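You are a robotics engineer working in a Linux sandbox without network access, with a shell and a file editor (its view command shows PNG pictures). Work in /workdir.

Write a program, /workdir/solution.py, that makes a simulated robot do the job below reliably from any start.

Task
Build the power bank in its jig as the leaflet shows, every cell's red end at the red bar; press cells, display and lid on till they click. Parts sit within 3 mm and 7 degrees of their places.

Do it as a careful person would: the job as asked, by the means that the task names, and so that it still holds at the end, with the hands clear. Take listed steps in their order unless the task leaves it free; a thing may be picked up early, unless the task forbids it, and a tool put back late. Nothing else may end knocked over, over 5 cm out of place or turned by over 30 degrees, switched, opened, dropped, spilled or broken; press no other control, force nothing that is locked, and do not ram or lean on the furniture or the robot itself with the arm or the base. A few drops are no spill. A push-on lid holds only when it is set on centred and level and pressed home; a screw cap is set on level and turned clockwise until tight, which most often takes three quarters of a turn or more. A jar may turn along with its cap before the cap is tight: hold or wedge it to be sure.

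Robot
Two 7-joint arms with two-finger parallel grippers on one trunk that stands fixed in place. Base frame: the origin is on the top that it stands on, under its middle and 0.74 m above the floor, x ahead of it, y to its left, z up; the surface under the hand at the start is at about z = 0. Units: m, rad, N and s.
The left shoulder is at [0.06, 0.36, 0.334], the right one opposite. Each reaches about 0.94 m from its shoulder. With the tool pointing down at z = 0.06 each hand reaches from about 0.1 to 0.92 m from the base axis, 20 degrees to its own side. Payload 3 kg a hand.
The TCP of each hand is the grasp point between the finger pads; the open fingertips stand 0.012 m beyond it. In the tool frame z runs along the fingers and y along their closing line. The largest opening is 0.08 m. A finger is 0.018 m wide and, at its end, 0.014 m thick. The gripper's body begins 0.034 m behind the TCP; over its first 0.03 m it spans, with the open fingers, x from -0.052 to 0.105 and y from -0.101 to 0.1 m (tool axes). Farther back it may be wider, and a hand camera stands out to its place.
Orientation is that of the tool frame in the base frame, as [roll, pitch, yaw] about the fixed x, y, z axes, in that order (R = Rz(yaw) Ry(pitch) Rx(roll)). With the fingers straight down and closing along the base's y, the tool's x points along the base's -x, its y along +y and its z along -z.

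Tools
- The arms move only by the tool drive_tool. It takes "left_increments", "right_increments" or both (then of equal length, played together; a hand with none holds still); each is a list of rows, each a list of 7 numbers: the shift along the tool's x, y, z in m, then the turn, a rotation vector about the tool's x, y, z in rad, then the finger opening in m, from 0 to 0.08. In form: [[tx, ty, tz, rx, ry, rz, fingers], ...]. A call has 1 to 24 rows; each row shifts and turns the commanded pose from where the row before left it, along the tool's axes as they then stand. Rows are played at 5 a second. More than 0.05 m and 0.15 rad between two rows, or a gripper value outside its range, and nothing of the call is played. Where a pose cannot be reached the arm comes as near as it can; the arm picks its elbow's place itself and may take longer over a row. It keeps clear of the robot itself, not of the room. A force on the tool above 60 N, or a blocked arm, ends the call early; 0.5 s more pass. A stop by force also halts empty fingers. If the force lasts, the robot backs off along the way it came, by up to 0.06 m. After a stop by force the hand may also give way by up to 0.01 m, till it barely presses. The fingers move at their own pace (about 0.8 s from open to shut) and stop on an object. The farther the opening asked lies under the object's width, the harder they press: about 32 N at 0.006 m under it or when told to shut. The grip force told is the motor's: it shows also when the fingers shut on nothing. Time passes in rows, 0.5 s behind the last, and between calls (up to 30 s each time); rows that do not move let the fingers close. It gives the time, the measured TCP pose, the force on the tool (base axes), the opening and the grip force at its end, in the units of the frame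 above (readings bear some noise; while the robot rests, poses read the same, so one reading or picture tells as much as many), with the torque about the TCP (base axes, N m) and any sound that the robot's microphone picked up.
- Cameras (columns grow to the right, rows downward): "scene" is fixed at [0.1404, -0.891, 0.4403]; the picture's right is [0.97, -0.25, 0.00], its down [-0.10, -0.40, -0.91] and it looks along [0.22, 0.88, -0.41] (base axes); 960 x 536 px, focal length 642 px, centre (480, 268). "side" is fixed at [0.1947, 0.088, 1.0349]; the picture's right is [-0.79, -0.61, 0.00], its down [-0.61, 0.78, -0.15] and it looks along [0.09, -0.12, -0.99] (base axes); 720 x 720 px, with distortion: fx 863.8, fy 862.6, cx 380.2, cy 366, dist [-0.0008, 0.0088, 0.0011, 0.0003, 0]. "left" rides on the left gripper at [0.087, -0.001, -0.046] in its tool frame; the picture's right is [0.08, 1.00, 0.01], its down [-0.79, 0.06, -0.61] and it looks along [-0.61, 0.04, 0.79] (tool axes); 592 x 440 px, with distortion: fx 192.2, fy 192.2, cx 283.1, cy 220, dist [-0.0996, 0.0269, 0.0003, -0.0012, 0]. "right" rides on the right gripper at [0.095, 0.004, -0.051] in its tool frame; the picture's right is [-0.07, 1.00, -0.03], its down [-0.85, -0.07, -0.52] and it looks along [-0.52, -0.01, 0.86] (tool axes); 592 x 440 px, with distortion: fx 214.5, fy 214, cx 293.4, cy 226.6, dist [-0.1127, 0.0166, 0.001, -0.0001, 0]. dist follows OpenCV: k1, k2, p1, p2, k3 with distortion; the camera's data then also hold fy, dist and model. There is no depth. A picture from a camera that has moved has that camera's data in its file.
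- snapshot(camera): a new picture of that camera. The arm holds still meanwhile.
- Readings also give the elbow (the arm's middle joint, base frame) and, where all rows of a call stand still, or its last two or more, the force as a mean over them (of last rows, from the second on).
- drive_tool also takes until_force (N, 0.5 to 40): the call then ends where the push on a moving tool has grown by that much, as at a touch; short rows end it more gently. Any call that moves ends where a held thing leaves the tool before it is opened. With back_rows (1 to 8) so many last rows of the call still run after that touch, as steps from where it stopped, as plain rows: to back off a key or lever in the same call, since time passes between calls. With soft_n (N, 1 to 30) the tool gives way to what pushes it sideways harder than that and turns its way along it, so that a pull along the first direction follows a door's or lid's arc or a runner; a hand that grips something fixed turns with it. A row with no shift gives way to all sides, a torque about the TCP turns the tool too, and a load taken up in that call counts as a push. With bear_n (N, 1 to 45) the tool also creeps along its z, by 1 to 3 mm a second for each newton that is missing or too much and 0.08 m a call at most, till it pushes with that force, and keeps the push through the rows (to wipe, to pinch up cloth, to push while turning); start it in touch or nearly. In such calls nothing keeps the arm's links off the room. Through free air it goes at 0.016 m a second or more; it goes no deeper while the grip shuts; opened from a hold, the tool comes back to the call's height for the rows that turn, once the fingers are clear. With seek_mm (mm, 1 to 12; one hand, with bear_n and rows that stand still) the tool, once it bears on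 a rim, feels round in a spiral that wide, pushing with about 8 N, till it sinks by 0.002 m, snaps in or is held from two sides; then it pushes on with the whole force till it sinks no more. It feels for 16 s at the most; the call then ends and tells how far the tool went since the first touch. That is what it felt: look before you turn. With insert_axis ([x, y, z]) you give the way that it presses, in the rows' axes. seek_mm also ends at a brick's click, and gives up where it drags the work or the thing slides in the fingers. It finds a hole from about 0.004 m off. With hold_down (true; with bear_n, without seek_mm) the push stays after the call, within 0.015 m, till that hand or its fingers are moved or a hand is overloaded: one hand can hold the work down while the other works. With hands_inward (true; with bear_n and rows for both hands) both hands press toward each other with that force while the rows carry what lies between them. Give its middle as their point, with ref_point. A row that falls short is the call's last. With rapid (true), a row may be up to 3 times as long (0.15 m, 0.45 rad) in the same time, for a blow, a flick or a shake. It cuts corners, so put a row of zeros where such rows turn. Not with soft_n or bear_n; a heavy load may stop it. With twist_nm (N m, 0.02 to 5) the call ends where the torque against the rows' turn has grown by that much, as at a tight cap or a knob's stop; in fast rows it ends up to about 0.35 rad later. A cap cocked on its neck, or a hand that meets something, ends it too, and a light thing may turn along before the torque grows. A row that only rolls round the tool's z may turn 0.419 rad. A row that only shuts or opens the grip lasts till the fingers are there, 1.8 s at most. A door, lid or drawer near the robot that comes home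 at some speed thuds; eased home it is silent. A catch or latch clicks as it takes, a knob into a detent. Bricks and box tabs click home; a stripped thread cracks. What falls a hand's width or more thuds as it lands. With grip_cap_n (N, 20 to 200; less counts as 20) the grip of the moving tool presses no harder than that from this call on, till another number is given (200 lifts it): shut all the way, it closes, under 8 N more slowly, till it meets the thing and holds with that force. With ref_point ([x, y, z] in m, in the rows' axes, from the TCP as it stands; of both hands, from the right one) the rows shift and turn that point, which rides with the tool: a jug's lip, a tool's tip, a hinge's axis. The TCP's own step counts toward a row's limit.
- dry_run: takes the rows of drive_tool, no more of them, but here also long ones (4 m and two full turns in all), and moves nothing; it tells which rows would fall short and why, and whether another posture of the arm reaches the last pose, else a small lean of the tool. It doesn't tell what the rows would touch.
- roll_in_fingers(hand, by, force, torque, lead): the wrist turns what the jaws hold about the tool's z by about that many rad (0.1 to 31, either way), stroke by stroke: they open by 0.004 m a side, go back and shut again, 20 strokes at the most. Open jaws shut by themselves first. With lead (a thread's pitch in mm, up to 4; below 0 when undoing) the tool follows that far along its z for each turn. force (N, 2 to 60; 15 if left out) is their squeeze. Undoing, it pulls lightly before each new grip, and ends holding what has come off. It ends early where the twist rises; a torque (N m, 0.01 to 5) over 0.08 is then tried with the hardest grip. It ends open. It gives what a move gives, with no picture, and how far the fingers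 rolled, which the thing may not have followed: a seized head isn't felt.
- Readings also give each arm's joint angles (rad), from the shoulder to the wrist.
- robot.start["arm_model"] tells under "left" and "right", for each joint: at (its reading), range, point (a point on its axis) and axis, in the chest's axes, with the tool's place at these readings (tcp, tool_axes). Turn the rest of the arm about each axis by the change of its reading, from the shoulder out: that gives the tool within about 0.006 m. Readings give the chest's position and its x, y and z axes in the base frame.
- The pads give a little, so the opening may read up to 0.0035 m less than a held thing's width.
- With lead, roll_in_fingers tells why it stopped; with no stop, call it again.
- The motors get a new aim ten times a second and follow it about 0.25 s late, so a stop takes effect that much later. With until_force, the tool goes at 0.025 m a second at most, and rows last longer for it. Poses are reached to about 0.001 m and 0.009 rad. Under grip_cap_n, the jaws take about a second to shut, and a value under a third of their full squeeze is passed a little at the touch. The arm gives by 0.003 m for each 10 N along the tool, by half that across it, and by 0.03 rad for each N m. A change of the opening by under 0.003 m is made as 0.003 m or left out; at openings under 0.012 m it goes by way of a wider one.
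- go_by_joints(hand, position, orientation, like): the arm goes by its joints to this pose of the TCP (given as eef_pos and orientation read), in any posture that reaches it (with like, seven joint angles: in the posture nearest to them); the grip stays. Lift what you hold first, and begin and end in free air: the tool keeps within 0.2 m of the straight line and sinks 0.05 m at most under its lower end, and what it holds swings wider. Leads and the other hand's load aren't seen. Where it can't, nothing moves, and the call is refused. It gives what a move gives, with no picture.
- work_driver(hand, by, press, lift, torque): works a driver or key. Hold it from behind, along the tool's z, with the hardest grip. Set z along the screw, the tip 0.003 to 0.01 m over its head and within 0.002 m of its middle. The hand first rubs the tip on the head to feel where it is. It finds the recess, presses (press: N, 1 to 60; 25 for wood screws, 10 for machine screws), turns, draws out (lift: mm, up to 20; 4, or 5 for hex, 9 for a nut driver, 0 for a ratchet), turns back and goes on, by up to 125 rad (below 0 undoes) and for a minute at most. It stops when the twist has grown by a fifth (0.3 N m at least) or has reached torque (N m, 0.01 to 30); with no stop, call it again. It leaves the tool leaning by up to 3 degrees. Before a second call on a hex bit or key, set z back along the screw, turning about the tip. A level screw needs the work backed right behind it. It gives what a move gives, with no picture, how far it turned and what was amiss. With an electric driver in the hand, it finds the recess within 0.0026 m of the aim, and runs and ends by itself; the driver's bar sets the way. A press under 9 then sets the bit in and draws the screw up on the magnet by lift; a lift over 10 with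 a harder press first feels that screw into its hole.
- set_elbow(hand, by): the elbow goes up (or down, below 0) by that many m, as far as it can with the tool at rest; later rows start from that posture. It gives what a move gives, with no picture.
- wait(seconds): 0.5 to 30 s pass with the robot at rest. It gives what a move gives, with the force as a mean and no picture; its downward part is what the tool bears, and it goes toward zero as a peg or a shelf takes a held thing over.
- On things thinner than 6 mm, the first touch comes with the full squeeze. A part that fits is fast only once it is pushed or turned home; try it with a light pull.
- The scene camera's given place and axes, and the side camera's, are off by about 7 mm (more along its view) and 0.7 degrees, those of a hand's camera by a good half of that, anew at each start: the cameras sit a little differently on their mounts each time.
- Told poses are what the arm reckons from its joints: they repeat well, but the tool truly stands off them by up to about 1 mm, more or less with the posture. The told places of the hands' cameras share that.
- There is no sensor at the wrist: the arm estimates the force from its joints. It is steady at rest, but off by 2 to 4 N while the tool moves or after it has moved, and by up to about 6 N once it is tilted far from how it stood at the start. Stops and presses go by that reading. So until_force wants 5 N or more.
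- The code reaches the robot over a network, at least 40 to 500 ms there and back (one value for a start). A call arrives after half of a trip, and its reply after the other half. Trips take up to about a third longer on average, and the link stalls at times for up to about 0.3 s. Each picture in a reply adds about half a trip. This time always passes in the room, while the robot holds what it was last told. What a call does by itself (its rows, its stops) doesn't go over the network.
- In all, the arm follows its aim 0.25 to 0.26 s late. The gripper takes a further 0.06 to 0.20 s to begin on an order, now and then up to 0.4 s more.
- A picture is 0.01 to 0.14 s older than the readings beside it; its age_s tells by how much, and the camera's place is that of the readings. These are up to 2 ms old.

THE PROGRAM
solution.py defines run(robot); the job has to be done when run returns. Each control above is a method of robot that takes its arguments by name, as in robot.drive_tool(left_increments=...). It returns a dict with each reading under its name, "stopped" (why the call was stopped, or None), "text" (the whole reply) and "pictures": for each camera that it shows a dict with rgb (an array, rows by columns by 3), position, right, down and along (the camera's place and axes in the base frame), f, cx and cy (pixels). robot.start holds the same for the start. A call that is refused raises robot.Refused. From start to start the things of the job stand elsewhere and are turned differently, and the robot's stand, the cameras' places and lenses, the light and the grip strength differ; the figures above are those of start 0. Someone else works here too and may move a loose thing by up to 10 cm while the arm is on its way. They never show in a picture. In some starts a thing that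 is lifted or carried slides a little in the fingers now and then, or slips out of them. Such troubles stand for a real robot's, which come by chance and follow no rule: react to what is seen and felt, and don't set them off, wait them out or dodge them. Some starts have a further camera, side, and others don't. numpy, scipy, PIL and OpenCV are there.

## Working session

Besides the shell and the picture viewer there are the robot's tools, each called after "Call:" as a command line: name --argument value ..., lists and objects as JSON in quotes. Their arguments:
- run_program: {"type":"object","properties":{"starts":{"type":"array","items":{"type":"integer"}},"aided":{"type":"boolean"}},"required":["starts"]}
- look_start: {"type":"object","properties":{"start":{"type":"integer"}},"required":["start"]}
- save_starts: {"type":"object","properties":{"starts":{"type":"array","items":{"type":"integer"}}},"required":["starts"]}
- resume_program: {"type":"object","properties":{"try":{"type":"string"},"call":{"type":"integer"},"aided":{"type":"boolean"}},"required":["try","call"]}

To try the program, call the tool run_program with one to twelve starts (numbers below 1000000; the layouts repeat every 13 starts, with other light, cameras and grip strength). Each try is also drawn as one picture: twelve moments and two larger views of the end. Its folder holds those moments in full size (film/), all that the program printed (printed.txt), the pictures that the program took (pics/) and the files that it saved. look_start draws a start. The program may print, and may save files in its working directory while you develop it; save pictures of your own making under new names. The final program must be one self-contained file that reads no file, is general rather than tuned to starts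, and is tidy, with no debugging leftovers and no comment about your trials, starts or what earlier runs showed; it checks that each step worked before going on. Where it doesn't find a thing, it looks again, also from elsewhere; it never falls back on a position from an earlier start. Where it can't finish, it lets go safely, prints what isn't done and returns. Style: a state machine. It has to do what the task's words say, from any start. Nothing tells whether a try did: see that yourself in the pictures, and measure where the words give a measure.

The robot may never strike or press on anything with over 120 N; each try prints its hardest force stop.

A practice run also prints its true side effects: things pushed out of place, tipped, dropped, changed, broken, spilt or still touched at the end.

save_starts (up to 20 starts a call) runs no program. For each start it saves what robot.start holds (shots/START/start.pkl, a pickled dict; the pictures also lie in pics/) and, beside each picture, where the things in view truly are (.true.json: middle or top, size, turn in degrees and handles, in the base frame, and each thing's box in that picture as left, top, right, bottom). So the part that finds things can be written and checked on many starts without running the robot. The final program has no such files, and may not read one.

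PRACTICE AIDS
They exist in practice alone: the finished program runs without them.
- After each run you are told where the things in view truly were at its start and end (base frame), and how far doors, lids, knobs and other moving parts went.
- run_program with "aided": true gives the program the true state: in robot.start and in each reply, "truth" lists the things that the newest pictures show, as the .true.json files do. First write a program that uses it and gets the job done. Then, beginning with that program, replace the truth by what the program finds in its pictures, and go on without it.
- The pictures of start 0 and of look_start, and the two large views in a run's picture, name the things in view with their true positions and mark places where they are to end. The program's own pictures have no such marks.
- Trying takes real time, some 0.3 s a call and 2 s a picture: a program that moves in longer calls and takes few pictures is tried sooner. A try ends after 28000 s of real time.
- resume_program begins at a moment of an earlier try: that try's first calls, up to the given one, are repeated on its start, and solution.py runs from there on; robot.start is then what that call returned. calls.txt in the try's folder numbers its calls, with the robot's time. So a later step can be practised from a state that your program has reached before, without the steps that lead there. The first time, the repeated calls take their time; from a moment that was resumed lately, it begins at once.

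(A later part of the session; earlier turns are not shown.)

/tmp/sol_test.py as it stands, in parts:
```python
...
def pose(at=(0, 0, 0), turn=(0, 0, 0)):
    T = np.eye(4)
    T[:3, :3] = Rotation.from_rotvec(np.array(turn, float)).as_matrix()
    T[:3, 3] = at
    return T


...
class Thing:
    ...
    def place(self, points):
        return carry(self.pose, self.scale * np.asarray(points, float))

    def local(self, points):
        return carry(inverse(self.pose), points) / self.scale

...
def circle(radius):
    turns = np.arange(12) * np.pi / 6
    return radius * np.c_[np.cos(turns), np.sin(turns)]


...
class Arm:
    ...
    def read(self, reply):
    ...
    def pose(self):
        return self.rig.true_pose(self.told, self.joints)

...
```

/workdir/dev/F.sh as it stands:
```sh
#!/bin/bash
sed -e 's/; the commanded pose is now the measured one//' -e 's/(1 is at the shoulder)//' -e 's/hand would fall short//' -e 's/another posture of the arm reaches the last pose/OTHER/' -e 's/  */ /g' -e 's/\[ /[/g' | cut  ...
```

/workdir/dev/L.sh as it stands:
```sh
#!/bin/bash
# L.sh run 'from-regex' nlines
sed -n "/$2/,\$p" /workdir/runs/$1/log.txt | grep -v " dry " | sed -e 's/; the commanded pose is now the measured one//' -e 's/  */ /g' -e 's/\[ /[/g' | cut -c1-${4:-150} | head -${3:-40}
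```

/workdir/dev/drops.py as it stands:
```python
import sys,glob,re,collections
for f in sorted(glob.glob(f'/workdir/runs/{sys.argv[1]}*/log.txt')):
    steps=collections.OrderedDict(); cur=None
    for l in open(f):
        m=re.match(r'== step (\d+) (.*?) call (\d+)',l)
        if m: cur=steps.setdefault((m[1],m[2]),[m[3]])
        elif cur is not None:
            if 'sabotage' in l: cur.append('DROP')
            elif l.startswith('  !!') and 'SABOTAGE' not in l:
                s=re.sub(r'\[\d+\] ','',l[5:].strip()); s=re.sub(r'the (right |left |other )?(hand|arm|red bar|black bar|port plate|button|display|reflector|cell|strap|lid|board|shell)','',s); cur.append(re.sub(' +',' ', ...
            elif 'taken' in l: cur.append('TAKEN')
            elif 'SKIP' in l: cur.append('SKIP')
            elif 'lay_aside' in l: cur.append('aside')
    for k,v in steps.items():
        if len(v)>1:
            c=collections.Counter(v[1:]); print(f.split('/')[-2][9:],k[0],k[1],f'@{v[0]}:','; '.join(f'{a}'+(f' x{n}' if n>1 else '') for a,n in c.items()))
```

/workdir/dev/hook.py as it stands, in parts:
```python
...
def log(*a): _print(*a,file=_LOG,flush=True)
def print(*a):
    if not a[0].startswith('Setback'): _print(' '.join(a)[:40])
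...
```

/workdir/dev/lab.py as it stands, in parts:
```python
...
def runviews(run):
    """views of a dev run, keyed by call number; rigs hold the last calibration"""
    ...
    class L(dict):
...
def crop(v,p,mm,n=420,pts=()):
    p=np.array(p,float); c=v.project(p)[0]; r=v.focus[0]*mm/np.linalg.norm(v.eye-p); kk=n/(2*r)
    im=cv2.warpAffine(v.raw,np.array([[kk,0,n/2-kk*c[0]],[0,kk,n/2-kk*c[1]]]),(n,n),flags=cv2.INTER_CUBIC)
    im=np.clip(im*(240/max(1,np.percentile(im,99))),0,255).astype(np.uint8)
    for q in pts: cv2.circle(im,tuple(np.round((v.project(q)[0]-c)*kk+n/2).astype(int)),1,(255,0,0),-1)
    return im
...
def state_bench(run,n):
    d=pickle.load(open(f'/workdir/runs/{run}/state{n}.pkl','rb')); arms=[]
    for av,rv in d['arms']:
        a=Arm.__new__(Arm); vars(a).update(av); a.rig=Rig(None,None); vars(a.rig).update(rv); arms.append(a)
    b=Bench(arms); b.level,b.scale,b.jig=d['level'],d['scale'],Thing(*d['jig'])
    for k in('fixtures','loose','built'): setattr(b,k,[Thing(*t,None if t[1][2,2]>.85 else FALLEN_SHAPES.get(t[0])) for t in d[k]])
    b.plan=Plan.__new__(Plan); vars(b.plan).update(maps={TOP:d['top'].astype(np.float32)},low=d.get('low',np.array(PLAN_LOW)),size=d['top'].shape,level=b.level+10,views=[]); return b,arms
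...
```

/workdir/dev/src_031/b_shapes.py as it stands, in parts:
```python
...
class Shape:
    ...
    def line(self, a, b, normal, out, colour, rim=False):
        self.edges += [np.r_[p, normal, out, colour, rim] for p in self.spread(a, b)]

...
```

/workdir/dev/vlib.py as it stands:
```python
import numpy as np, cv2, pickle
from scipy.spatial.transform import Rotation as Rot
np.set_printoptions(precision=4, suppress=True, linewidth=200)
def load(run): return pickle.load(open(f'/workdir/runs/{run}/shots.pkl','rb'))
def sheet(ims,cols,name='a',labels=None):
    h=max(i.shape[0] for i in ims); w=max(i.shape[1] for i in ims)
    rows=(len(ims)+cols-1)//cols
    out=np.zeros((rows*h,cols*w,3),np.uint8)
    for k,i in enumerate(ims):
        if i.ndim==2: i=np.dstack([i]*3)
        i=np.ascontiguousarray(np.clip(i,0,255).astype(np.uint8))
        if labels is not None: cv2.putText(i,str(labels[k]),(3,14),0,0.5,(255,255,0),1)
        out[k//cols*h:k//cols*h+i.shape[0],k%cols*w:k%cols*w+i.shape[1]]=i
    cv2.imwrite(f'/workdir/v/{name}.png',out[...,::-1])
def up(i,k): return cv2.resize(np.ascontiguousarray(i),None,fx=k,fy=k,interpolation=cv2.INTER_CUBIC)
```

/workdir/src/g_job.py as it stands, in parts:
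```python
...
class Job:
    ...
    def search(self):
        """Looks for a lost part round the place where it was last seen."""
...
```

Call:
run_program --starts '[122,123,124,125,126,127,128,129,130,131,132,133]'

```text
start 122: the program ran to its end; ended at 930 s after 742 calls; force stops 0; side effects: none; picture: runs/032_start122/film.png
truly, at the start (base frame, m): power bank shell middle [0.447, 0.035, 0.003], turned -90.0 degrees; red contact bar middle [0.463, 0.232, 0.004], turned -89.0 degrees; black contact bar middle [0.425, 0.232, 0.004], turned -89.0 degrees; power bank board middle [0.369, -0.146, 0.008], turned -89.0 degrees; port plate middle [0.245, -0.16, 0.006], turned 1.0 degrees; cell strap middle [0.301, -0.19, 0.004], turned -89.0 degrees; lamp reflector middle [0.147, -0.118, -0.003], turned 91.0 degrees; power button middle [0.213, -0.077, -0.001], turned 84.0 degrees; round cell middle [0.318, 0.368, 0.001], turned 147.0 degrees; round cell middle [0.358, 0.231, 0.005], turned -89.0 degrees; round cell middle [0.338, 0.141, 0.003], turned -115.0 degrees; round cell middle [0.175, 0.262, 0.001], turned 61.0 degrees; round cell middle [0.066, 0.14, 0.001], turned -91.0 degrees; round cell middle [0.164, 0.041, 0.001], turned 68.0 degrees; charge display middle [0.368, -0.072, -0.003], turned -166.0 degrees; power bank lid middle [0.394, -0.324, 0.008], turned 145.0 degrees
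truly, at the end (base frame, m): power bank shell middle [0.293, 0.02, 0.011], turned -89.0 degrees; red contact bar middle [0.325, 0.043, 0.01], turned -89.0 degrees; black contact bar middle [0.259, 0.042, 0.01], turned -89.0 degrees; power bank board middle [0.294, -0.044, 0.013], turned -90.0 degrees; port plate middle [0.293, -0.066, 0.012], turned -89.0 degrees; cell strap middle [0.292, 0.044, 0.02], turned -89.0 degrees; lamp reflector middle [0.309, -0.054, 0.015], turned -157.0 degrees; power button middle [0.278, -0.033, 0.019], turned -6.0 degrees; round cell middle [0.293, 0.012, 0.01], turned -89.0 degrees; round cell middle [0.292, 0.075, 0.01], turned -89.0 degrees; round cell middle [0.291, 0.097, 0.01], turned -89.0 degrees; round cell middle [0.293, -0.01, 0.01], turned 93.0 degrees; round cell middle [0.292, 0.033, 0.011], turned -89.0 degrees; round cell middle [0.292, 0.054, 0.01], turned -89.0 degrees; charge display middle [0.301, -0.034, 0.015], turned -89.0 degrees; power bank lid middle [0.292, 0.02, 0.025], turned -89.0 degrees

start 123: the program ran to its end; ended at 972 s after 825 calls; force stops 0; side effects: none; picture: runs/032_start123/film.png
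truly, at the start (base frame, m): power bank shell middle [0.446, -0.065, 0.002], turned -98.0 degrees; red contact bar middle [0.462, 0.194, 0.003], turned -102.0 degrees; black contact bar middle [0.421, 0.203, 0.003], turned -102.0 degrees; power bank board middle [0.354, -0.207, 0.007], turned -97.0 degrees; port plate middle [0.217, -0.204, 0.005], turned -7.0 degrees; cell strap middle [0.273, -0.245, 0.003], turned -97.0 degrees; lamp reflector middle [0.31, -0.155, 0.004], turned 81.0 degrees; power button middle [0.158, -0.399, -0.003], turned -121.0 degrees; round cell middle [0.313, 0.281, 0.004], turned 170.0 degrees; round cell middle [0.349, 0.218, 0.004], turned -102.0 degrees; round cell middle [0.406, 0.041, 0.0], turned 153.0 degrees; round cell middle [0.286, 0.324, 0.003], turned 20.0 degrees; round cell middle [0.172, 0.245, 0.002], turned 84.0 degrees; round cell middle [0.193, 0.115, 0.0], turned 124.0 degrees; charge display middle [0.13, -0.055, -0.005], turned 85.0 degrees; power bank lid middle [0.375, -0.397, 0.011], turned 71.0 degrees
truly, at the end (base frame, m): power bank shell middle [0.299, -0.036, 0.011], turned -97.0 degrees; red contact bar middle [0.337, -0.016, 0.01], turned -97.0 degrees; black contact bar middle [0.266, -0.007, 0.01], turned -97.0 degrees; power bank board middle [0.291, -0.106, 0.013], turned -97.0 degrees; port plate middle [0.287, -0.13, 0.011], turned -97.0 degrees; cell strap middle [0.303, -0.011, 0.021], turned -97.0 degrees; lamp reflector middle [0.307, -0.119, 0.015], turned 73.0 degrees; power button middle [0.276, -0.093, 0.02], turned -98.0 degrees; round cell middle [0.301, -0.022, 0.01], turned 83.0 degrees; round cell middle [0.306, 0.024, 0.01], turned -97.0 degrees; round cell middle [0.309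, 0.047, 0.01], turned 83.0 degrees; round cell middle [0.298, -0.046, 0.01], turned -97.0 degrees; round cell middle [0.295, -0.069, 0.01], turned -97.0 degrees; round cell middle [0.303, 0.001, 0.01], turned 83.0 degrees; charge display middle [0.301, -0.096, 0.015], turned 84.0 degrees; power bank lid middle [0.299, -0.036, 0.026], turned -97.0 degrees

start 124: the program ran to its end; ended at 1569 s after 1006 calls; force stops 0; side effects: none; picture: runs/032_start124/film.png
truly, at the start (base frame, m): power bank shell middle [0.458, -0.008, 0.003], turned -104.0 degrees; red contact bar middle [0.491, 0.195, 0.004], turned -87.0 degrees; black contact bar middle [0.453, 0.194, 0.004], turned -87.0 degrees; power bank board middle [0.357, -0.197, 0.007], turned -84.0 degrees; port plate middle [0.236, -0.223, 0.006], turned 6.0 degrees; cell strap middle [0.294, -0.247, 0.004], turned -84.0 degrees; lamp reflector middle [0.249, -0.028, -0.003], turned 29.0 degrees; power button middle [0.203, -0.103, -0.001], turned 59.0 degrees; round cell middle [0.299, 0.299, 0.001], turned 114.0 degrees; round cell middle [0.386, 0.191, 0.005], turned -87.0 degrees; round cell middle [0.353, 0.11, 0.004], turned -54.0 degrees; round cell middle [0.178, 0.232, 0.001], turned 135.0 degrees; round cell middle [0.291, 0.187, 0.005], turned -87.0 degrees; round cell middle [0.195, 0.055, 0.001], turned -66.0 degrees; charge display middle [0.212, -0.371, -0.003], turned 118.0 degrees; power bank lid middle [0.439, -0.231, 0.016], turned -84.0 degrees
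truly, at the end (base frame, m): power bank shell middle [0.328, -0.022, 0.011], turned -87.0 degrees; red contact bar middle [0.359, 0.001, 0.01], turned -87.0 degrees; black contact bar middle [0.294, -0.001, 0.01], turned -88.0 degrees; power bank board middle [0.33, -0.085, 0.013], turned -87.0 degrees; port plate middle [0.332, -0.108, 0.011], turned -88.0 degrees; cell strap middle [0.326, 0.001, 0.02], turned -87.0 degrees; lamp reflector middle [0.346, -0.094, 0.015], turned 108.0 degrees; power button middle [0.315, -0.076, 0.019], turned 160.0 degrees; round cell middle [0.329, -0.052, 0.01], turned -88.0 degrees; round cell middle [0.324, 0.053, 0.01], turned -87.0 degrees; round cell middle [0.325, 0.032, 0.01], turned -88.0 degrees; round cell middle [0.328, -0.031, 0.01], turned -87.0 degrees; round cell middle [0.326, 0.011, 0.01], turned -88.0 degrees; round cell middle [0.327, -0.01, 0.01], turned -88.0 degrees; charge display middle [0.337, -0.074, 0.015], turned -87.0 degrees; power bank lid middle [0.328, -0.022, 0.025], turned -88.0 degrees

start 125: the program ran to its end; ended at 1049 s after 906 calls; force stops 0; side effects: none; picture: runs/032_start125/film.png
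truly, at the start (base frame, m): power bank shell middle [0.457, -0.075, 0.008], turned -90.0 degrees; red contact bar middle [0.525, 0.123, 0.009], turned -95.0 degrees; black contact bar middle [0.483, 0.127, 0.009], turned -95.0 degrees; power bank board middle [0.383, -0.238, 0.013], turned -95.0 degrees; port plate middle [0.245, -0.24, 0.011], turned -5.0 degrees; cell strap middle [0.303, -0.279, 0.009], turned -95.0 degrees; lamp reflector middle [0.434, -0.415, 0.001], turned -93.0 degrees; power button middle [0.548, -0.295, 0.003], turned -126.0 degrees; round cell middle [0.464, 0.271, 0.005], turned 47.0 degrees; round cell middle [0.409, 0.134, 0.01], turned -95.0 degrees; round cell middle [0.404, 0.079, 0.01], turned -95.0 degrees; round cell middle [0.337, 0.289, 0.005], turned -75.0 degrees; round cell middle [0.123, 0.15, 0.005], turned 18.0 degrees; round cell middle [0.177, 0.071, 0.005], turned 18.0 degrees; power bank lid middle [0.26, -0.411, 0.014], turned -57.0 degrees; leaflet middle [0.643, 0.011, 0.129], turned -94.0 degrees
truly, at the end (base frame, m): power bank shell middle [0.322, -0.07, 0.016], turned -95.0 degrees; red contact bar middle [0.361, -0.048, 0.015], turned -95.0 degrees; black contact bar middle [0.288, -0.042, 0.015], turned -95.0 degrees; power bank board middle [0.317, -0.141, 0.019], turned -95.0 degrees; port plate middle [0.314, -0.165, 0.017], turned -95.0 degrees; cell strap middle [0.325, -0.044, 0.027], turned -95.0 degrees; lamp reflector middle [0.333, -0.154, 0.021], turned -127.0 degrees; power button middle [0.301, -0.128, 0.026], turned -97.0 degrees; round cell middle [0.326, -0.033, 0.016], turned -95.0 degrees; round cell middle [0.328, -0.01, 0.016], turned -95.0 degrees; round cell middle [0.33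, 0.014, 0.016], turned -95.0 degrees; round cell middle [0.32, -0.103, 0.016], turned -95.0 degrees; round cell middle [0.324, -0.056, 0.016], turned -95.0 degrees; power bank lid middle [0.322, -0.07, 0.032], turned -95.0 degrees; phone battery middle [0.361, 0.505, 0.01], turned -95.0 degrees; shield can middle [0.355, 0.439, 0.008], turned -95.0 degrees

start 126: the program ran to its end; ended at 1367 s after 827 calls; force stops 0; side effects: none; picture: runs/032_start126/film.png
truly, at the start (base frame, m): power bank shell middle [0.156, 0.014, 0.008], turned 102.0 degrees; red contact bar middle [0.447, 0.232, 0.009], turned -86.0 degrees; black contact bar middle [0.408, 0.229, 0.009], turned -86.0 degrees; power bank board middle [0.374, -0.151, 0.013], turned -86.0 degrees; port plate middle [0.249, -0.173, 0.011], turned 4.0 degrees; cell strap middle [0.308, -0.2, 0.009], turned -86.0 degrees; lamp reflector middle [0.4, -0.338, 0.002], turned -112.0 degrees; power button middle [0.392, 0.076, 0.004], turned 106.0 degrees; round cell middle [0.389, 0.372, 0.006], turned -42.0 degrees; round cell middle [0.34, 0.224, 0.01], turned -86.0 degrees; round cell middle [0.333, 0.152, 0.01], turned 96.0 degrees; round cell middle [0.278, 0.373, 0.006], turned -43.0 degrees; round cell middle [0.143, 0.2, 0.006], turned -167.0 degrees; round cell middle [0.247, 0.166, 0.01], turned -86.0 degrees; charge display middle [0.181, -0.285, 0.002], turned 130.0 degrees; power bank lid middle [0.46, -0.284, 0.017], turned 10.0 degrees
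truly, at the end (base frame, m): power bank shell middle [0.288, 0.009, 0.016], turned -86.0 degrees; red contact bar middle [0.32, 0.034, 0.015], turned -86.0 degrees; black contact bar middle [0.253, 0.03, 0.015], turned -86.0 degrees; power bank board middle [0.293, -0.056, 0.019], turned -88.0 degrees; port plate middle [0.295, -0.079, 0.017], turned -86.0 degrees; cell strap middle [0.287, 0.033, 0.026], turned -85.0 degrees; lamp reflector middle [0.309, -0.065, 0.02], turned -48.0 degrees; power button middle [0.277, -0.046, 0.025], turned 148.0 degrees; round cell middle [0.283, 0.086, 0.016], turned -86.0 degrees; round cell middle [0.284, 0.065, 0.016], turned -86.0 degrees; round cell middle [0.289, 0.0, 0.016], turned -86.0 degrees; round cell middle [0.287, 0.022, 0.016], turned -86.0 degrees; round cell middle [0.29, -0.021, 0.016], turned -85.0 degrees; round cell middle [0.286, 0.043, 0.016], turned -86.0 degrees; charge display middle [0.3, -0.045, 0.02], turned -87.0 degrees; power bank lid middle [0.288, 0.009, 0.031], turned -86.0 degrees

start 127: the program ran to its end; ended at 1117 s after 927 calls; force stops 0; side effects: none; picture: runs/032_start127/film.png
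truly, at the start (base frame, m): power bank shell middle [0.381, -0.033, 0.004], turned -98.0 degrees; red contact bar middle [0.409, 0.242, 0.005], turned -85.0 degrees; black contact bar middle [0.367, 0.239, 0.005], turned -85.0 degrees; power bank board middle [0.309, -0.19, 0.009], turned -95.0 degrees; port plate middle [0.172, -0.191, 0.007], turned -5.0 degrees; cell strap middle [0.232, -0.231, 0.005], turned -97.0 degrees; lamp reflector middle [0.12, -0.1, -0.002], turned -158.0 degrees; power button middle [0.114, -0.175, -0.001], turned 12.0 degrees; round cell middle [0.289, 0.288, 0.006], turned -85.0 degrees; round cell middle [0.294, 0.234, 0.006], turned -85.0 degrees; round cell middle [0.298, 0.179, 0.006], turned -85.0 degrees; round cell middle [0.213, 0.375, 0.002], turned 127.0 degrees; round cell middle [0.079, 0.204, 0.002], turned -133.0 degrees; round cell middle [0.172, 0.079, 0.002], turned 176.0 degrees; charge display middle [0.486, -0.3, -0.002], turned -82.0 degrees; power bank lid middle [0.299, -0.365, 0.01], turned -23.0 degrees
truly, at the end (base frame, m): power bank shell middle [0.259, -0.01, 0.013], turned -95.0 degrees; red contact bar middle [0.296, 0.012, 0.012], turned -95.0 degrees; black contact bar middle [0.225, 0.018, 0.012], turned -95.0 degrees; power bank board middle [0.253, -0.08, 0.015], turned -96.0 degrees; port plate middle [0.251, -0.104, 0.014], turned -95.0 degrees; cell strap middle [0.261, 0.015, 0.023], turned -94.0 degrees; lamp reflector middle [0.269, -0.092, 0.017], turned -40.0 degrees; power button middle [0.237, -0.067, 0.022], turned 143.0 degrees; round cell middle [0.26, 0.004, 0.012], turned -95.0 degrees; round cell middle [0.262, 0.027, 0.013], turned -95.0 degrees; round cell middle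 [0.264, 0.051, 0.012], turned -95.0 degrees; round cell middle [0.256, -0.042, 0.012], turned -94.0 degrees; round cell middle [0.258, -0.019, 0.012], turned -95.0 degrees; round cell middle [0.266, 0.074, 0.012], turned 85.0 degrees; charge display middle [0.262, -0.069, 0.017], turned -95.0 degrees; power bank lid middle [0.259, -0.01, 0.029], turned -95.0 degrees

start 128: the program ran to its end; ended at 969 s after 711 calls; force stops 0; side effects: none; picture: runs/032_start128/film.png
truly, at the start (base frame, m): power bank shell middle [0.397, 0.016, 0.005], turned -94.0 degrees; red contact bar middle [0.463, 0.221, 0.006], turned -88.0 degrees; black contact bar middle [0.424, 0.22, 0.006], turned -88.0 degrees; power bank board middle [0.371, -0.157, 0.01], turned -88.0 degrees; port plate middle [0.244, -0.174, 0.008], turned 2.0 degrees; cell strap middle [0.302, -0.204, 0.006], turned -88.0 degrees; lamp reflector middle [0.163, 0.02, -0.001], turned 74.0 degrees; power button middle [0.323, -0.316, 0.001], turned -66.0 degrees; round cell middle [0.449, 0.36, 0.003], turned -162.0 degrees; round cell middle [0.355, 0.219, 0.007], turned -88.0 degrees; round cell middle [0.356, 0.168, 0.007], turned -88.0 degrees; round cell middle [0.29, 0.291, 0.007], turned 5.0 degrees; round cell middle [0.112, 0.11, 0.003], turned -16.0 degrees; round cell middle [0.258, 0.165, 0.007], turned -88.0 degrees; charge display middle [0.362, -0.353, -0.001], turned -120.0 degrees; power bank lid middle [0.453, -0.199, 0.019], turned -88.0 degrees
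truly, at the end (base frame, m): power bank shell middle [0.292, 0.006, 0.013], turned -88.0 degrees; red contact bar middle [0.326, 0.03, 0.012], turned -89.0 degrees; black contact bar middle [0.258, 0.029, 0.012], turned -89.0 degrees; power bank board middle [0.295, -0.059, 0.016], turned -90.0 degrees; port plate middle [0.295, -0.083, 0.014], turned -89.0 degrees; cell strap middle [0.293, 0.031, 0.023], turned -89.0 degrees; lamp reflector middle [0.311, -0.069, 0.017], turned 166.0 degrees; power button middle [0.279, -0.048, 0.022], turned 26.0 degrees; round cell middle [0.291, 0.041, 0.013], turned -89.0 degrees; round cell middle [0.291, 0.063, 0.013], turned -89.0 degrees; round cell middle [0.29, 0.085, 0.013], turned -88.0 degrees; round cell middle [0.293, -0.002, 0.013], turned -89.0 degrees; round cell middle [0.293, -0.024, 0.013], turned -88.0 degrees; round cell middle [0.292, 0.019, 0.013], turned -88.0 degrees; charge display middle [0.303, -0.048, 0.017], turned -88.0 degrees; power bank lid middle [0.292, 0.006, 0.028], turned -89.0 degrees

start 129: the program ran to its end; ended at 930 s after 738 calls; force stops 0; side effects: none; picture: runs/032_start129/film.png
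truly, at the start (base frame, m): power bank shell middle [0.424, -0.042, 0.009], turned -93.0 degrees; red contact bar middle [0.398, 0.198, 0.01], turned -81.0 degrees; black contact bar middle [0.359, 0.192, 0.01], turned -81.0 degrees; power bank board middle [0.391, -0.264, 0.014], turned -82.0 degrees; port plate middle [0.267, -0.294, 0.012], turned 8.0 degrees; cell strap middle [0.328, -0.317, 0.01], turned -82.0 degrees; lamp reflector middle [0.353, -0.44, 0.003], turned 93.0 degrees; power button middle [0.171, -0.243, 0.005], turned -107.0 degrees; round cell middle [0.284, 0.233, 0.011], turned -81.0 degrees; round cell middle [0.291, 0.182, 0.011], turned -81.0 degrees; round cell middle [0.234, 0.121, 0.011], turned 91.0 degrees; round cell middle [0.187, 0.218, 0.011], turned -81.0 degrees; round cell middle [0.094, 0.107, 0.007], turned -131.0 degrees; round cell middle [0.18, -0.154, 0.007], turned 156.0 degrees; charge display middle [0.335, -0.242, 0.007], turned 34.0 degrees; power bank lid middle [0.521, -0.371, 0.015], turned 7.0 degrees
truly, at the end (base frame, m): power bank shell middle [0.3, -0.081, 0.017], turned -84.0 degrees; red contact bar middle [0.33, -0.056, 0.016], turned -84.0 degrees; black contact bar middle [0.264, -0.061, 0.016], turned -84.0 degrees; power bank board middle [0.306, -0.146, 0.019], turned -84.0 degrees; port plate middle [0.309, -0.169, 0.018], turned -84.0 degrees; cell strap middle [0.297, -0.057, 0.027], turned -84.0 degrees; lamp reflector middle [0.323, -0.155, 0.021], turned 129.0 degrees; power button middle [0.29, -0.137, 0.026], turned -18.0 degrees; round cell middle [0.294, -0.025, 0.017], turned -84.0 degrees; round cell middle [0.292, -0.004, 0.017], turned -84.0 degrees; round cell middle [0.303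, -0.112, 0.017], turned -85.0 degrees; round cell middle [0.298, -0.068, 0.016], turned -84.0 degrees; round cell middle [0.3, -0.09, 0.017], turned 96.0 degrees; round cell middle [0.296, -0.047, 0.017], turned -84.0 degrees; charge display middle [0.313, -0.135, 0.021], turned 96.0 degrees; power bank lid middle [0.3, -0.081, 0.032], turned -84.0 degrees

start 130: the program ran to its end; ended at 991 s after 779 calls; force stops 0; side effects: none; picture: runs/032_start130/film.png
truly, at the start (base frame, m): power bank shell middle [0.453, -0.061, 0.011], turned -91.0 degrees; red contact bar middle [0.451, 0.163, 0.012], turned -84.0 degrees; black contact bar middle [0.412, 0.158, 0.012], turned -84.0 degrees; power bank board middle [0.391, -0.222, 0.016], turned -84.0 degrees; port plate middle [0.264, -0.249, 0.014], turned 6.0 degrees; cell strap middle [0.325, -0.274, 0.012], turned -84.0 degrees; lamp reflector middle [0.248, -0.212, 0.009], turned 105.0 degrees; power button middle [0.35, -0.374, 0.007], turned 166.0 degrees; round cell middle [0.392, 0.309, 0.009], turned -90.0 degrees; round cell middle [0.343, 0.151, 0.013], turned -84.0 degrees; round cell middle [0.401, 0.041, 0.009], turned 117.0 degrees; round cell middle [0.232, 0.288, 0.009], turned 134.0 degrees; round cell middle [0.245, 0.14, 0.013], turned -84.0 degrees; round cell middle [0.209, 0.057, 0.013], turned 17.0 degrees; charge display middle [0.344, -0.456, 0.005], turned 12.0 degrees; power bank lid middle [0.282, -0.073, 0.022], turned -166.0 degrees
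truly, at the end (base frame, m): power bank shell middle [0.299, -0.066, 0.019], turned -84.0 degrees; red contact bar middle [0.33, -0.039, 0.018], turned -84.0 degrees; black contact bar middle [0.263, -0.046, 0.018], turned -84.0 degrees; power bank board middle [0.305, -0.131, 0.022], turned -84.0 degrees; port plate middle [0.308, -0.155, 0.02], turned -84.0 degrees; cell strap middle [0.296, -0.041, 0.029], turned -84.0 degrees; lamp reflector middle [0.323, -0.14, 0.023], turned -178.0 degrees; power button middle [0.289, -0.122, 0.028], turned -172.0 degrees; round cell middle [0.292, -0.009, 0.019], turned -84.0 degrees; round cell middle [0.29, 0.013, 0.019], turned -84.0 degrees; round cell middle [0.3, -0.074, 0.019], turned -83.0 degrees; round cell middle [0.302, -0.096, 0.019], turned -83.0 degrees; round cell middle [0.297, -0.053, 0.019], turned -84.0 degrees; round cell middle [0.295, -0.031, 0.019], turned -84.0 degrees; charge display middle [0.312, -0.119, 0.023], turned 97.0 degrees; power bank lid middle [0.299, -0.066, 0.034], turned -84.0 degrees

start 131: the program ran to its end; ended at 1145 s after 829 calls; force stops 0; side effects: none; picture: runs/032_start131/film.png
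truly, at the start (base frame, m): power bank shell middle [0.413, -0.166, 0.006], turned -88.0 degrees; red contact bar middle [0.466, 0.049, 0.007], turned -87.0 degrees; black contact bar middle [0.425, 0.046, 0.007], turned -86.0 degrees; power bank board middle [0.381, -0.331, 0.011], turned -86.0 degrees; port plate middle [0.248, -0.352, 0.009], turned 4.0 degrees; cell strap middle [0.31, -0.382, 0.007], turned -86.0 degrees; lamp reflector middle [0.078, -0.225, 0.0], turned 49.0 degrees; power button middle [0.229, -0.523, 0.002], turned -3.0 degrees; round cell middle [0.255, 0.192, 0.004], turned 142.0 degrees; round cell middle [0.352, 0.042, 0.008], turned -86.0 degrees; round cell middle [0.481, -0.023, 0.008], turned -13.0 degrees; round cell middle [0.144, -0.067, 0.004], turned 138.0 degrees; round cell middle [0.249, 0.036, 0.008], turned -86.0 degrees; round cell middle [0.236, -0.043, 0.008], turned 105.0 degrees; charge display middle [0.228, -0.224, 0.0], turned -178.0 degrees; power bank lid middle [0.491, -0.469, 0.015], turned -6.0 degrees
truly, at the end (base frame, m): power bank shell middle [0.297, -0.172, 0.015], turned -87.0 degrees; red contact bar middle [0.331, -0.146, 0.014], turned -87.0 degrees; black contact bar middle [0.26, -0.149, 0.014], turned -87.0 degrees; power bank board middle [0.302, -0.24, 0.017], turned -87.0 degrees; port plate middle [0.302, -0.266, 0.016], turned -87.0 degrees; cell strap middle [0.296, -0.146, 0.025], turned 94.0 degrees; lamp reflector middle [0.319, -0.25, 0.019], turned 47.0 degrees; power button middle [0.285, -0.23, 0.024], turned 72.0 degrees; round cell middle [0.299, -0.204, 0.014], turned -87.0 degrees; round cell middle [0.292, -0.089, 0.014], turned -86.0 degrees; round cell middle [0.296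, -0.158, 0.014], turned -87.0 degrees; round cell middle [0.295, -0.135, 0.014], turned -87.0 degrees; round cell middle [0.294, -0.112, 0.014], turned -86.0 degrees; round cell middle [0.298, -0.181, 0.014], turned -86.0 degrees; charge display middle [0.309, -0.228, 0.019], turned 93.0 degrees; power bank lid middle [0.297, -0.172, 0.03], turned -87.0 degrees

start 132: the program ran to its end; ended at 964 s after 800 calls; force stops 0; side effects: none; picture: runs/032_start132/film.png
truly, at the start (base frame, m): power bank shell middle [0.463, 0.022, 0.008], turned -101.0 degrees; red contact bar middle [0.515, 0.235, 0.009], turned -94.0 degrees; black contact bar middle [0.477, 0.238, 0.009], turned -94.0 degrees; power bank board middle [0.38, -0.129, 0.012], turned -100.0 degrees; port plate middle [0.256, -0.121, 0.011], turned -10.0 degrees; cell strap middle [0.306, -0.16, 0.009], turned -100.0 degrees; lamp reflector middle [0.408, -0.3, 0.002], turned 50.0 degrees; power button middle [0.124, -0.074, 0.003], turned 153.0 degrees; round cell middle [0.321, 0.386, 0.006], turned -108.0 degrees; round cell middle [0.41, 0.243, 0.01], turned -94.0 degrees; round cell middle [0.407, 0.193, 0.01], turned -94.0 degrees; round cell middle [0.159, 0.243, 0.006], turned 33.0 degrees; round cell middle [0.243, 0.219, 0.008], turned -74.0 degrees; round cell middle [0.214, 0.134, 0.006], turned -150.0 degrees; charge display middle [0.551, -0.24, 0.002], turned 17.0 degrees; power bank lid middle [0.317, -0.307, 0.013], turned 62.0 degrees
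truly, at the end (base frame, m): power bank shell middle [0.33, 0.036, 0.015], turned -94.0 degrees; red contact bar middle [0.364, 0.057, 0.015], turned -94.0 degrees; black contact bar middle [0.299, 0.062, 0.015], turned -94.0 degrees; power bank board middle [0.326, -0.027, 0.018], turned -95.0 degrees; port plate middle [0.325, -0.049, 0.016], turned -94.0 degrees; cell strap middle [0.331, 0.059, 0.025], turned -93.0 degrees; lamp reflector middle [0.341, -0.038, 0.019], turned 113.0 degrees; power button middle [0.312, -0.015, 0.024], turned 137.0 degrees; round cell middle [0.329, 0.028, 0.015], turned -94.0 degrees; round cell middle [0.333, 0.091, 0.015], turned -94.0 degrees; round cell middle [0.335, 0.112, 0.015], turned -94.0 degrees; round cell middle [0.328, 0.007, 0.015], turned -94.0 degrees; round cell middle [0.331, 0.049, 0.015], turned -94.0 degrees; round cell middle [0.332, 0.07, 0.015], turned -94.0 degrees; charge display middle [0.334, -0.017, 0.02], turned 84.0 degrees; power bank lid middle [0.33, 0.036, 0.03], turned -94.0 degrees

start 133: the program ran to its end; ended at 1015 s after 800 calls; force stops 0; side effects: none; picture: runs/032_start133/film.png
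truly, at the start (base frame, m): power bank shell middle [0.495, -0.021, 0.005], turned -89.0 degrees; red contact bar middle [0.504, 0.192, 0.006], turned -88.0 degrees; black contact bar middle [0.465, 0.19, 0.006], turned -88.0 degrees; power bank board middle [0.416, -0.187, 0.009], turned -88.0 degrees; port plate middle [0.287, -0.205, 0.008], turned 2.0 degrees; cell strap middle [0.346, -0.235, 0.006], turned -88.0 degrees; lamp reflector middle [0.204, -0.22, -0.001], turned 176.0 degrees; power button middle [0.346, -0.39, 0.0], turned -94.0 degrees; round cell middle [0.393, 0.239, 0.007], turned -88.0 degrees; round cell middle [0.395, 0.188, 0.007], turned -88.0 degrees; round cell middle [0.531, 0.124, 0.006], turned 160.0 degrees; round cell middle [0.2, 0.267, 0.003], turned 152.0 degrees; round cell middle [0.134, 0.081, 0.003], turned 13.0 degrees; round cell middle [0.324, 0.11, 0.007], turned 90.0 degrees; charge display middle [0.41, -0.146, 0.0], turned -85.0 degrees; power bank lid middle [0.499, -0.229, 0.019], turned -88.0 degrees
truly, at the end (base frame, m): power bank shell middle [0.336, -0.026, 0.013], turned -88.0 degrees; red contact bar middle [0.369, -0.001, 0.012], turned -88.0 degrees; black contact bar middle [0.301, -0.004, 0.012], turned -88.0 degrees; power bank board middle [0.339, -0.092, 0.015], turned -88.0 degrees; port plate middle [0.34, -0.116, 0.014], turned -88.0 degrees; cell strap middle [0.336, -0.001, 0.023], turned -88.0 degrees; lamp reflector middle [0.356, -0.102, 0.017], turned -96.0 degrees; power button middle [0.323, -0.081, 0.022], turned 16.0 degrees; round cell middle [0.334, 0.032, 0.012], turned -88.0 degrees; round cell middle [0.333, 0.054, 0.013], turned -88.0 degrees; round cell middle [0.336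, -0.034, 0.012], turned -89.0 degrees; round cell middle [0.337, -0.057, 0.013], turned -87.0 degrees; round cell middle [0.334, 0.01, 0.012], turned -88.0 degrees; round cell middle [0.335, -0.012, 0.012], turned -88.0 degrees; charge display middle [0.346, -0.081, 0.017], turned -88.0 degrees; power bank lid middle [0.336, -0.026, 0.028], turned -88.0 degrees
```

```bash
cd /workdir; python dev/drops.py 032; cat runs/032*/printed.txt | sort | uniq -c; cd dev; cat > t94.py <<'EOF'
exec(open('lab.py').read())
ims=[];L=[]
for d in sorted(glob.glob(f'/workdir/runs/{sys.argv[1]}*')):
    run=d.split('/')[-1]; V,_=runviews(run); ns=[n for n,s in V.S.items() if s['state']=='check' and s['step']==14]
    if not ns: continue
    v=V[ns[-1]]; ims.append(crop(v,v.things[1].middle,125,380)); L.append(run)
sheet(ims,4,labels=L)
EOF
python t94.py 032
```

```text
123 12 display @640: aside
123 14 button @729: aside
124 1 red bar @158: grasp was stopped: stopped in row 
124 12 display @652: insert doesn't go in x3; aside
124 13 reflector @872: approach isn't where it was
125 2 black bar @219: approach has no clear way
125 12 display @645: aside
126 0 shell @118: bring was stopped: stopped in row 
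126 12 display @635: aside
126 13 reflector @699: aside
127 10 cell @559: aside
127 14 button @755: bring was stopped: stopped in row ; approach is the other way up
130 0 shell @118: aside
130 10 cell @537: aside
132 10 cell @490: aside
132 15 lid @722: aside
133 10 cell @510: approach isn't where it was; aside
```

View /workdir/v/a.png

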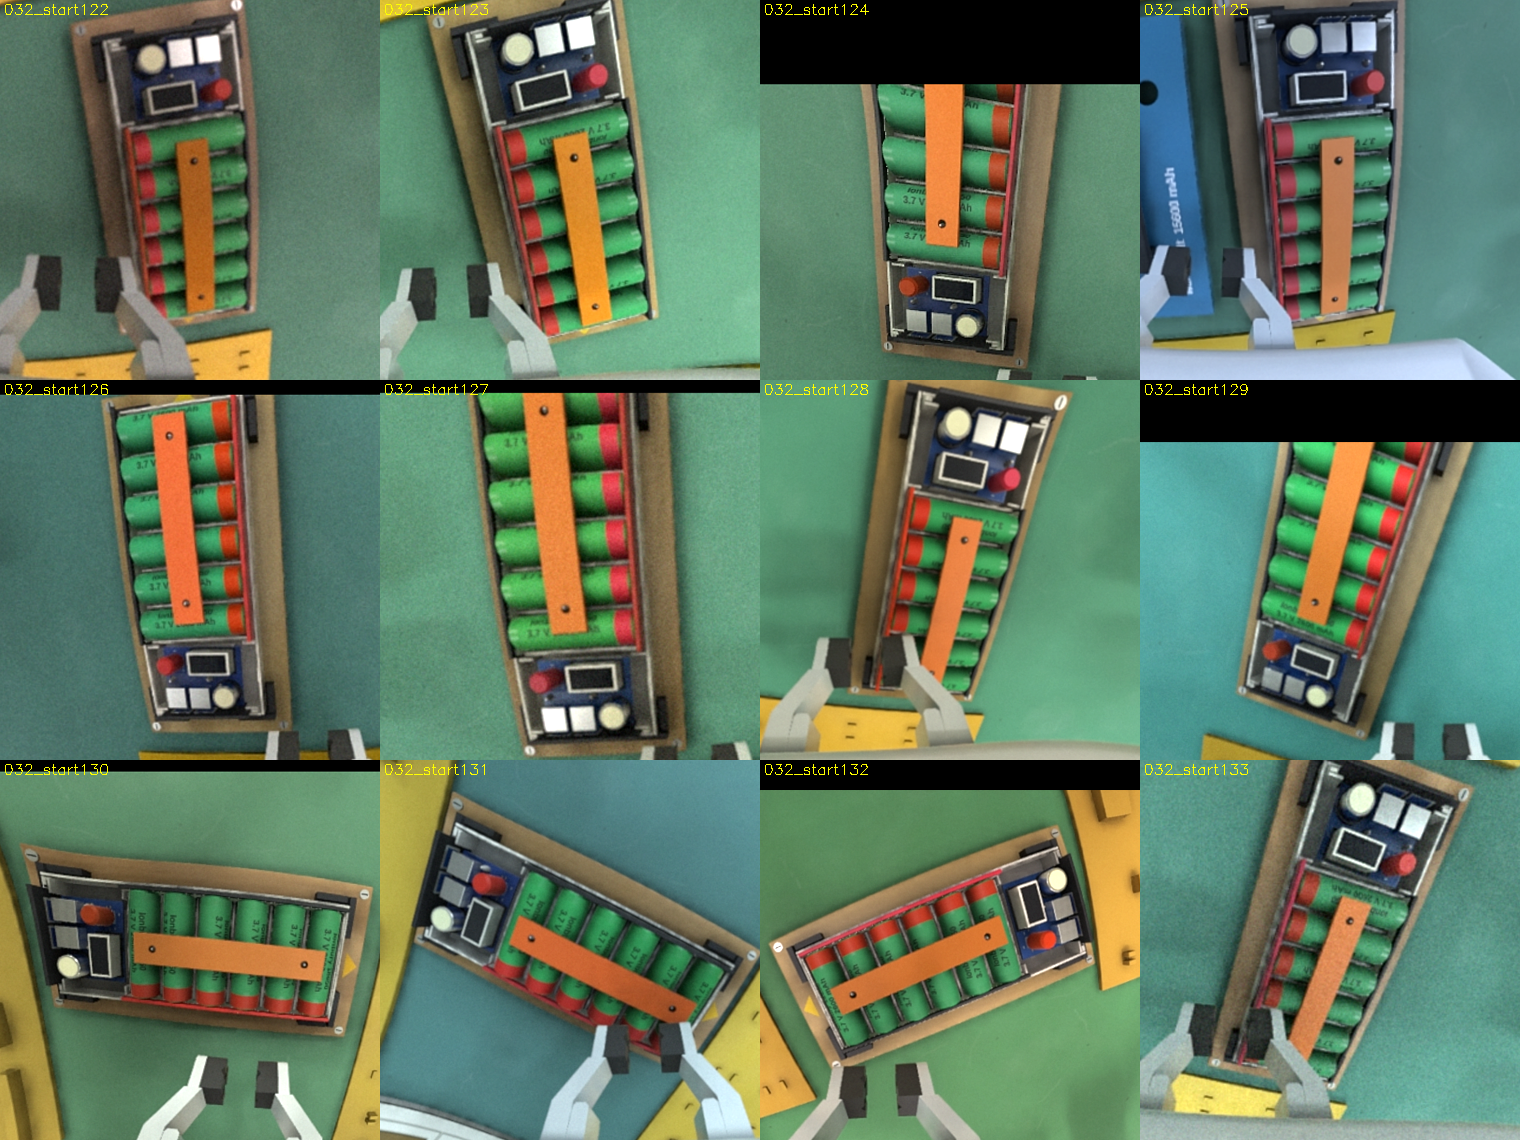

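```bash
cd /workdir; dev/L.sh 032_start124 '== step 12' 220 140 | grep -v "home\|hold change\|touch\|grown" | sed -n 1,75p; grep -B12 -A3 "has no clear way" runs/032_start125/log.txt | dev/F.sh 200 | tail -12
```

```text
== step 12 display call 652 t 1231 cpu 168 mb 262
 sight [658, 662] [-0.28 0.15 0.44 -0. 0. -0. ] [0.86 0.97] foot 0.00
 [666] unwind from [0.59 -0.13 -0.1 2.92 0.01 0.68 0.01]
 sight [658, 662, 674] [-0.05 -0.08 0. -0. 0. -0.06] [0.86 0.95 0.97] foot 0.00
 approach right grip 26 at 0 cost 12.5 drop 1.6 [213. -373. 12.] [0.55 0.29 -1.08] [-0.62 -0.02 1.6 ]
 [677] feel [0.79 -0.36 0.2 ] z 12.17 F [0.6 -0.4 -0.6] gap 28.50
 grasp gap-width -0.92 hold [9.73 -0. -17.68 -0. -35.95 0. ]
 [690] feel [0.31 0.3 1.81] z 32.24 F [0.7 -2.4 0.5] gap 23.60
 [696] feel [-0.98 0.23 2.05] z 32.44 F [0.9 -0.4 0.3] gap 23.60
 [702] feel [0.82 0.34 1.85] z 32.24 F [0.4 -0.9 1. ] gap 23.60
 [710] feel [0.12 -0.54 1.64] z 32.04 F [-0.4 -1.6 1.7] gap 23.60
 [718] feel [0.02 0.45 1.74] z 32.14 F [-0.4 -1.6 0.3] gap 23.60
 !! insert [719] the display doesn't go in
 [722] unwind from [-0.93 -0.83 1.92 2.38 0.42 0.98 -0.89]
 base [736, 739] [-0.1 0.24 0.39] 0.88 [-0.43 0.48 0.72] 0.52
 recover -> bring
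 [745] feel [-0.3 -0.71 3.58] z 33.33 F [0.6 -1.8 0.5] gap 23.60
 [751] feel [0.9 1.19 4.68] z 34.43 F [0.7 -1.9 1.7] gap 23.60
 [757] feel [0.69 -0.52 3.49] z 33.23 F [-1.8 -2.5 4.7] gap 23.60
 [764] feel [-0.72 0.38 3.69] z 33.43 F [-0.2 -2.8 1. ] gap 23.60
 [770] feel [-1.42 -0.02 3.49] z 33.23 F [0.3 -1.1 2.6] gap 23.60
 !! insert [771] the display doesn't go in
 base [776, 779] [-0.34 -0.25 -0.12] 0.64 [-0.36 -0.66 0.41] 0.53
 recover -> bring
 [784] feel [1.35 0.11 3.28] z 33.03 F [-0.6 -1.4 3.3] gap 23.60
 [790] feel [0.45 -0.78 3.42] z 33.03 F [0.9 -0.2 1.4] gap 23.60
 [797] feel [0.05 1.78 3.75] z 33.33 F [0.5 -0.9 1.2] gap 23.60
 [805] feel [-0.08 -0.47 2.63] z 32.33 F [-0.5 -2. 1. ] gap 23.60
 [811] feel [-0.7 -0.46 2.83] z 32.53 F [0.1 -1.5 0.4] gap 23.60
 !! insert [812] the display doesn't go in
 base [817, 820] [-0.02 0.07 0.05] 0.63 [-0.18 -0.22 0.45] 0.57
 recover -> bring
 [826] feel [0.21 0.82 5.95] z 13.50 F [0. -1.4 1. ] gap 23.60
 lay_aside -> next_step
== step 12 display call 828 t 1573 cpu 171 mb 262
 sight [834, 837] [1.35 0.33 -2.76 0.11 0.1 0.31] [0.97 0.97] foot 0.18
 sight [834, 837, 840] [0.01 -0.06 -0.14 -0. -0. -0.08] [0.97 0.97 0.97] foot 0.04
 approach left grip 26 at 0 cost 0.4 drop 1.6 [234. 22. 11.] [0. -0. -1.55] [0. -0. -1.51]
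 [843] feel [0.33 -0.13 -0.52] z 10.13 F [0.5 -0.7 1.3] gap 30.00
 grasp gap-width -0.92 hold [-0.22 -0. -18.4 -0. 0.01 -0. ]
 [851] feel [-0.09 -0.45 0.34] z 29.85 F [0.5 -1.1 2.6] gap 23.60
 [857] feel [-0.19 -0.72 6.85] z 32.84 F [-0.5 -0.6 2.3] gap 0.00
 [858] feel [0.41 -0.96 2.4 ] z 32.74 F [0.1 -0.9 6. ] gap 0.00
 [859] feel [1.23 -1.79 4.8 ] z 32.65 F [-0.7 0.5 12.8] gap 0.00
 [860] feel [1.96 -2.21 7.2 ] z 32.55 F [0.6 0.5 17.1] gap 0.00
 [861] feel [2.45 -2.98 9.6 ] z 32.45 F [2.8 1.6 23.4] gap 0.00
 [862] feel [3.19 -3.73 12. ] z 32.35 F [3.2 1.6 27.6] gap 0.00
 [863] feel [3.98 -4.25 14.4 ] z 32.25 F [3.5 1.2 32.4] gap 0.00
 [864] heard: snap
 [864] feel [4.29 -3.97 15.27] z 30.85 F [0.2 5.4 41.9] gap 0.00
 [865] feel [4.38 -4. 16.91] z 31.25 F [4.3 -2.1 22.9] gap 0.00
 base [869, 872] [0.16 -0.63 -0.2 ] 0.96 [0.26 -0.93 0.12] 0.72
 verdict True [0.39 0.2 ] felt True share 0.98
== step 13 reflector call 872 t 1672 cpu 172 mb 262
 sight [879, 882] [-0. 3.2 0.27 0. 0. 0. ] [0. 0.] foot 0.00
 !! approach [882] the reflector isn't where it was
 recover -> next_step
== step 13 reflector call 884 t 1684 cpu 174 mb 262
 stray reflector [887] within 190: None None TRUE 8s
 search -> next_step
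== step 13 reflector call 896 t 1702 cpu 183 mb 281
 sight [902, 905] [0.1 -0.05 0.12 -0. 0. 2.87] [0.96 0.8 ] foot -0.00
 sight [902, 905, 910] [0.06 -0.01 0. -0. 0. -0.71] [0.96 0.83 0.76] foot -0.00
 approach left grip 15 at 0 cost 0.3 drop 0.9 [182. -5. 10.] [-0. 0. -3.14] [0. -0. -1.68]
 [914] feel [-0.2 -0.06 -0.56] z 9.10 F [0.1 -0.3 0.8] gap 20.10
 grasp gap-width -1.60 hold [-0.23 0. -17.53 -0. -0.02 180. ]
 [922] feel [0.35 -0.19 0.42] z 28.29 F [-0.3 -0.6 6.1] gap 12.50
 base [927, 930] [0.05 0.35 0.08] 0.93 [0.35 0.47 0.37] 0.75
 verdict True [0.7 -0.03] felt True share 0.80
== step 14 button call 930 t 1750 cpu 184 mb 281
 sight [937, 940] [-0.34 0.13 0.88 -0. 0. -0.01] [0.7 0.9] foot 0.00
 sight [937, 940, 943] [-0.01 -0.23 -0. 0. -0. -0.71] [0.8 0.9 0.82] foot -0.00
 approach left grip 11 at 0 cost 0.9 drop 0.0 [202. -103. 11.] [-0. -0. -3.23] [-0. 0. -1.5]
 [945] feel [-0.12 0.3 -0.74] z 10.44 F [0.9 -1.1 0.2] gap 15.60
 grasp gap-width -1.19 hold [0.02 -0. -18.85 -0. 0.01 -0. ]
 home 2 [0.31 0.1 0.02 -1.48 1.1 -1.79]
 [197] feel [0.62 0.36 0.06] z 32.34 F [-0.4 0.7 2.4] gap 1.30
 [200] unwind from [-1.37 -0.51 2.3 2.42 0.69 0.5 -1.21]
 base [216, 219] [-0.59 0.09 0. ] 0.93
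 verdict True [0.42 0.14] felt True share 0.85
== step 2 black bar call 219 t 393 cpu 53 mb 252
 sight [223, 226] [0.97 8.92 -0.3 -6.22 -0.05 -0.73] [0.93 0.94] foot 3.31
 [227] unwind from [0.39 0.28 0.14 2.35 -0.89 0.61 -0.82]
 !! approach [233] the left hand has no clear way
 recover -> next_step
== step 2 black bar call 235 t 406 cpu 54 mb 252
 sight [239, 242] [-0.01 -0.04 -0.03 -0.29 -0.04 -0.06] [0.92 0.94] foot 3.23
```

```bash
cd /workdir/dev; sed -n '/^def leaflet_shape/,/^def trunk/p;/^def neighbours_shape/,/^def [a-mo-z]/p' ../src/b_shapes.py; grep -n "^LEAFLET\|^WORK_PLACE" ../src/b_shapes.py; cat > t95.py <<'EOF'
exec(open('lab.py').read()); import re
RUNS=[f'032_start{k}' for k in range(122,134)]+['031_start121']
def first(run): return int(re.search(r'== step 0 shell call (\d+)',open(f'/workdir/runs/{run}/log.txt').read())[1])
if __name__=='__main__':
  im=np.full((760,1500,3),255,np.uint8); col={'cell':(0,160,0),'display':(0,0,0),'reflector':(150,150,150),'button':(255,0,0),'lid':(0,0,255),'shell':(200,120,0)}
  for run in RUNS:
    b,arms=state_bench(run,first(run))
    px=lambda p:(int(750-p[1]),int(740-p[0]))
    for t in b.loose:
        if t.kind in col: cv2.circle(im,px(t.middle),6,col[t.kind],-1)
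    l,n=b.fixtures[3:]
    cv2.line(im,px(l.place((-210,0,0))),px(l.place((210,0,0))),(255,0,255),1); cv2.line(im,px(n.place((0,60,0))),px(n.place((0,-700,0))),(0,200,200),1)
    print(run[-3:],[(t.kind[:3],*n.local(t.middle)[:2].round().astype(int).tolist()) for t in b.loose if t.kind in('display','reflector','button','lid')])
  for t,r in zip(b.fixtures[:3],(58,82,82)): cv2.circle(im,px(t.pose[:3,3]),r,(0,0,0),1)
  cv2.imwrite('/workdir/v/a.png',im[...,::-1])
EOF
python t95.py
```

```text
def leaflet_shape():
    """The origin is the middle of the sheet's lower edge, and y runs up the sheet."""
    s = Shape(8.0)
    x, y, _ = LEAFLET
    s.solid((-x, 0, -4), (x, y, 0))
    s.solid((-0.6 * x, 0, -150), (0.6 * x, y, 0))
    s.patch((-x, 0, 0), (x, y, 0), WHITE)
    return s.done()


def trunk_shape():
def neighbours_shape():
    """The wall and the work places next door. The origin is where the row of leaflets meets the bench's right end."""
    s = Shape(0)
    s.solid((-1500, 180, 0), (900, 900, 1200))
    for x, y, height in ((35, -900, 100), (0, -160, 180), (0, -115, 300), (120, -900, 300)):
        s.solid((x, y, 0), (900, 400, height))
    s.solid((-1500, -340, 0), (-WORK_PLACE - 20, 0, 30))
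    s.solid((-1500, -25, 0), (-WORK_PLACE - 80, 400, 300))
    return s.done()


def jig_shape():
6:WORK_PLACE = 915.0                          # its width along the bench; not scaled
7:LEAFLET = (212.0, 306.0, np.radians(60))    # half width, length up the sheet, slope; not scaled
122 [('lid', -157, -111), ('dis', -410, -134), ('ref', -367, -356), ('but', -407, -290)]
123 [('lid', -151, -90), ('dis', -462, -375), ('ref', -384, -184), ('but', -123, -305)]
124 [('lid', -296, -106), ('dis', -162, -336), ('ref', -504, -291), ('but', -430, -339)]
125 [('lid', -160, -253), ('ref', -169, -79), ('but', -297, 26)]
126 [('lid', -202, -70), ('dis', -224, -348), ('ref', -153, -134), ('but', -566, -108)]
127 [('lid', -154, -138), ('dis', -235, 43), ('ref', -402, -339), ('but', -327, -339)]
128 [('lid', -298, -64), ('dis', -145, -157), ('ref', -521, -352), ('but', -182, -195)]
129 [('lid', -190, -46), ('dis', -344, -211), ('ref', -145, -221), ('but', -366, -373)]
130 [('lid', -503, -236), ('dis', -115, -217), ('ref', -369, -284), ('but', -196, -201)]
131 [('lid', -190, -47), ('dis', -454, -293), ('ref', -463, -442), ('but', -155, -312)]
132 [('lid', -163, -197), ('dis', -245, 32), ('ref', -175, -107), ('but', -382, -406)]
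133 [('lid', -297, -64), ('dis', -383, -149), ('ref', -317, -358), ('but', -142, -223)]
121 [('lid', -163, -145), ('dis', -337, -387), ('ref', -285, -313), ('but', -569, -301)]
```

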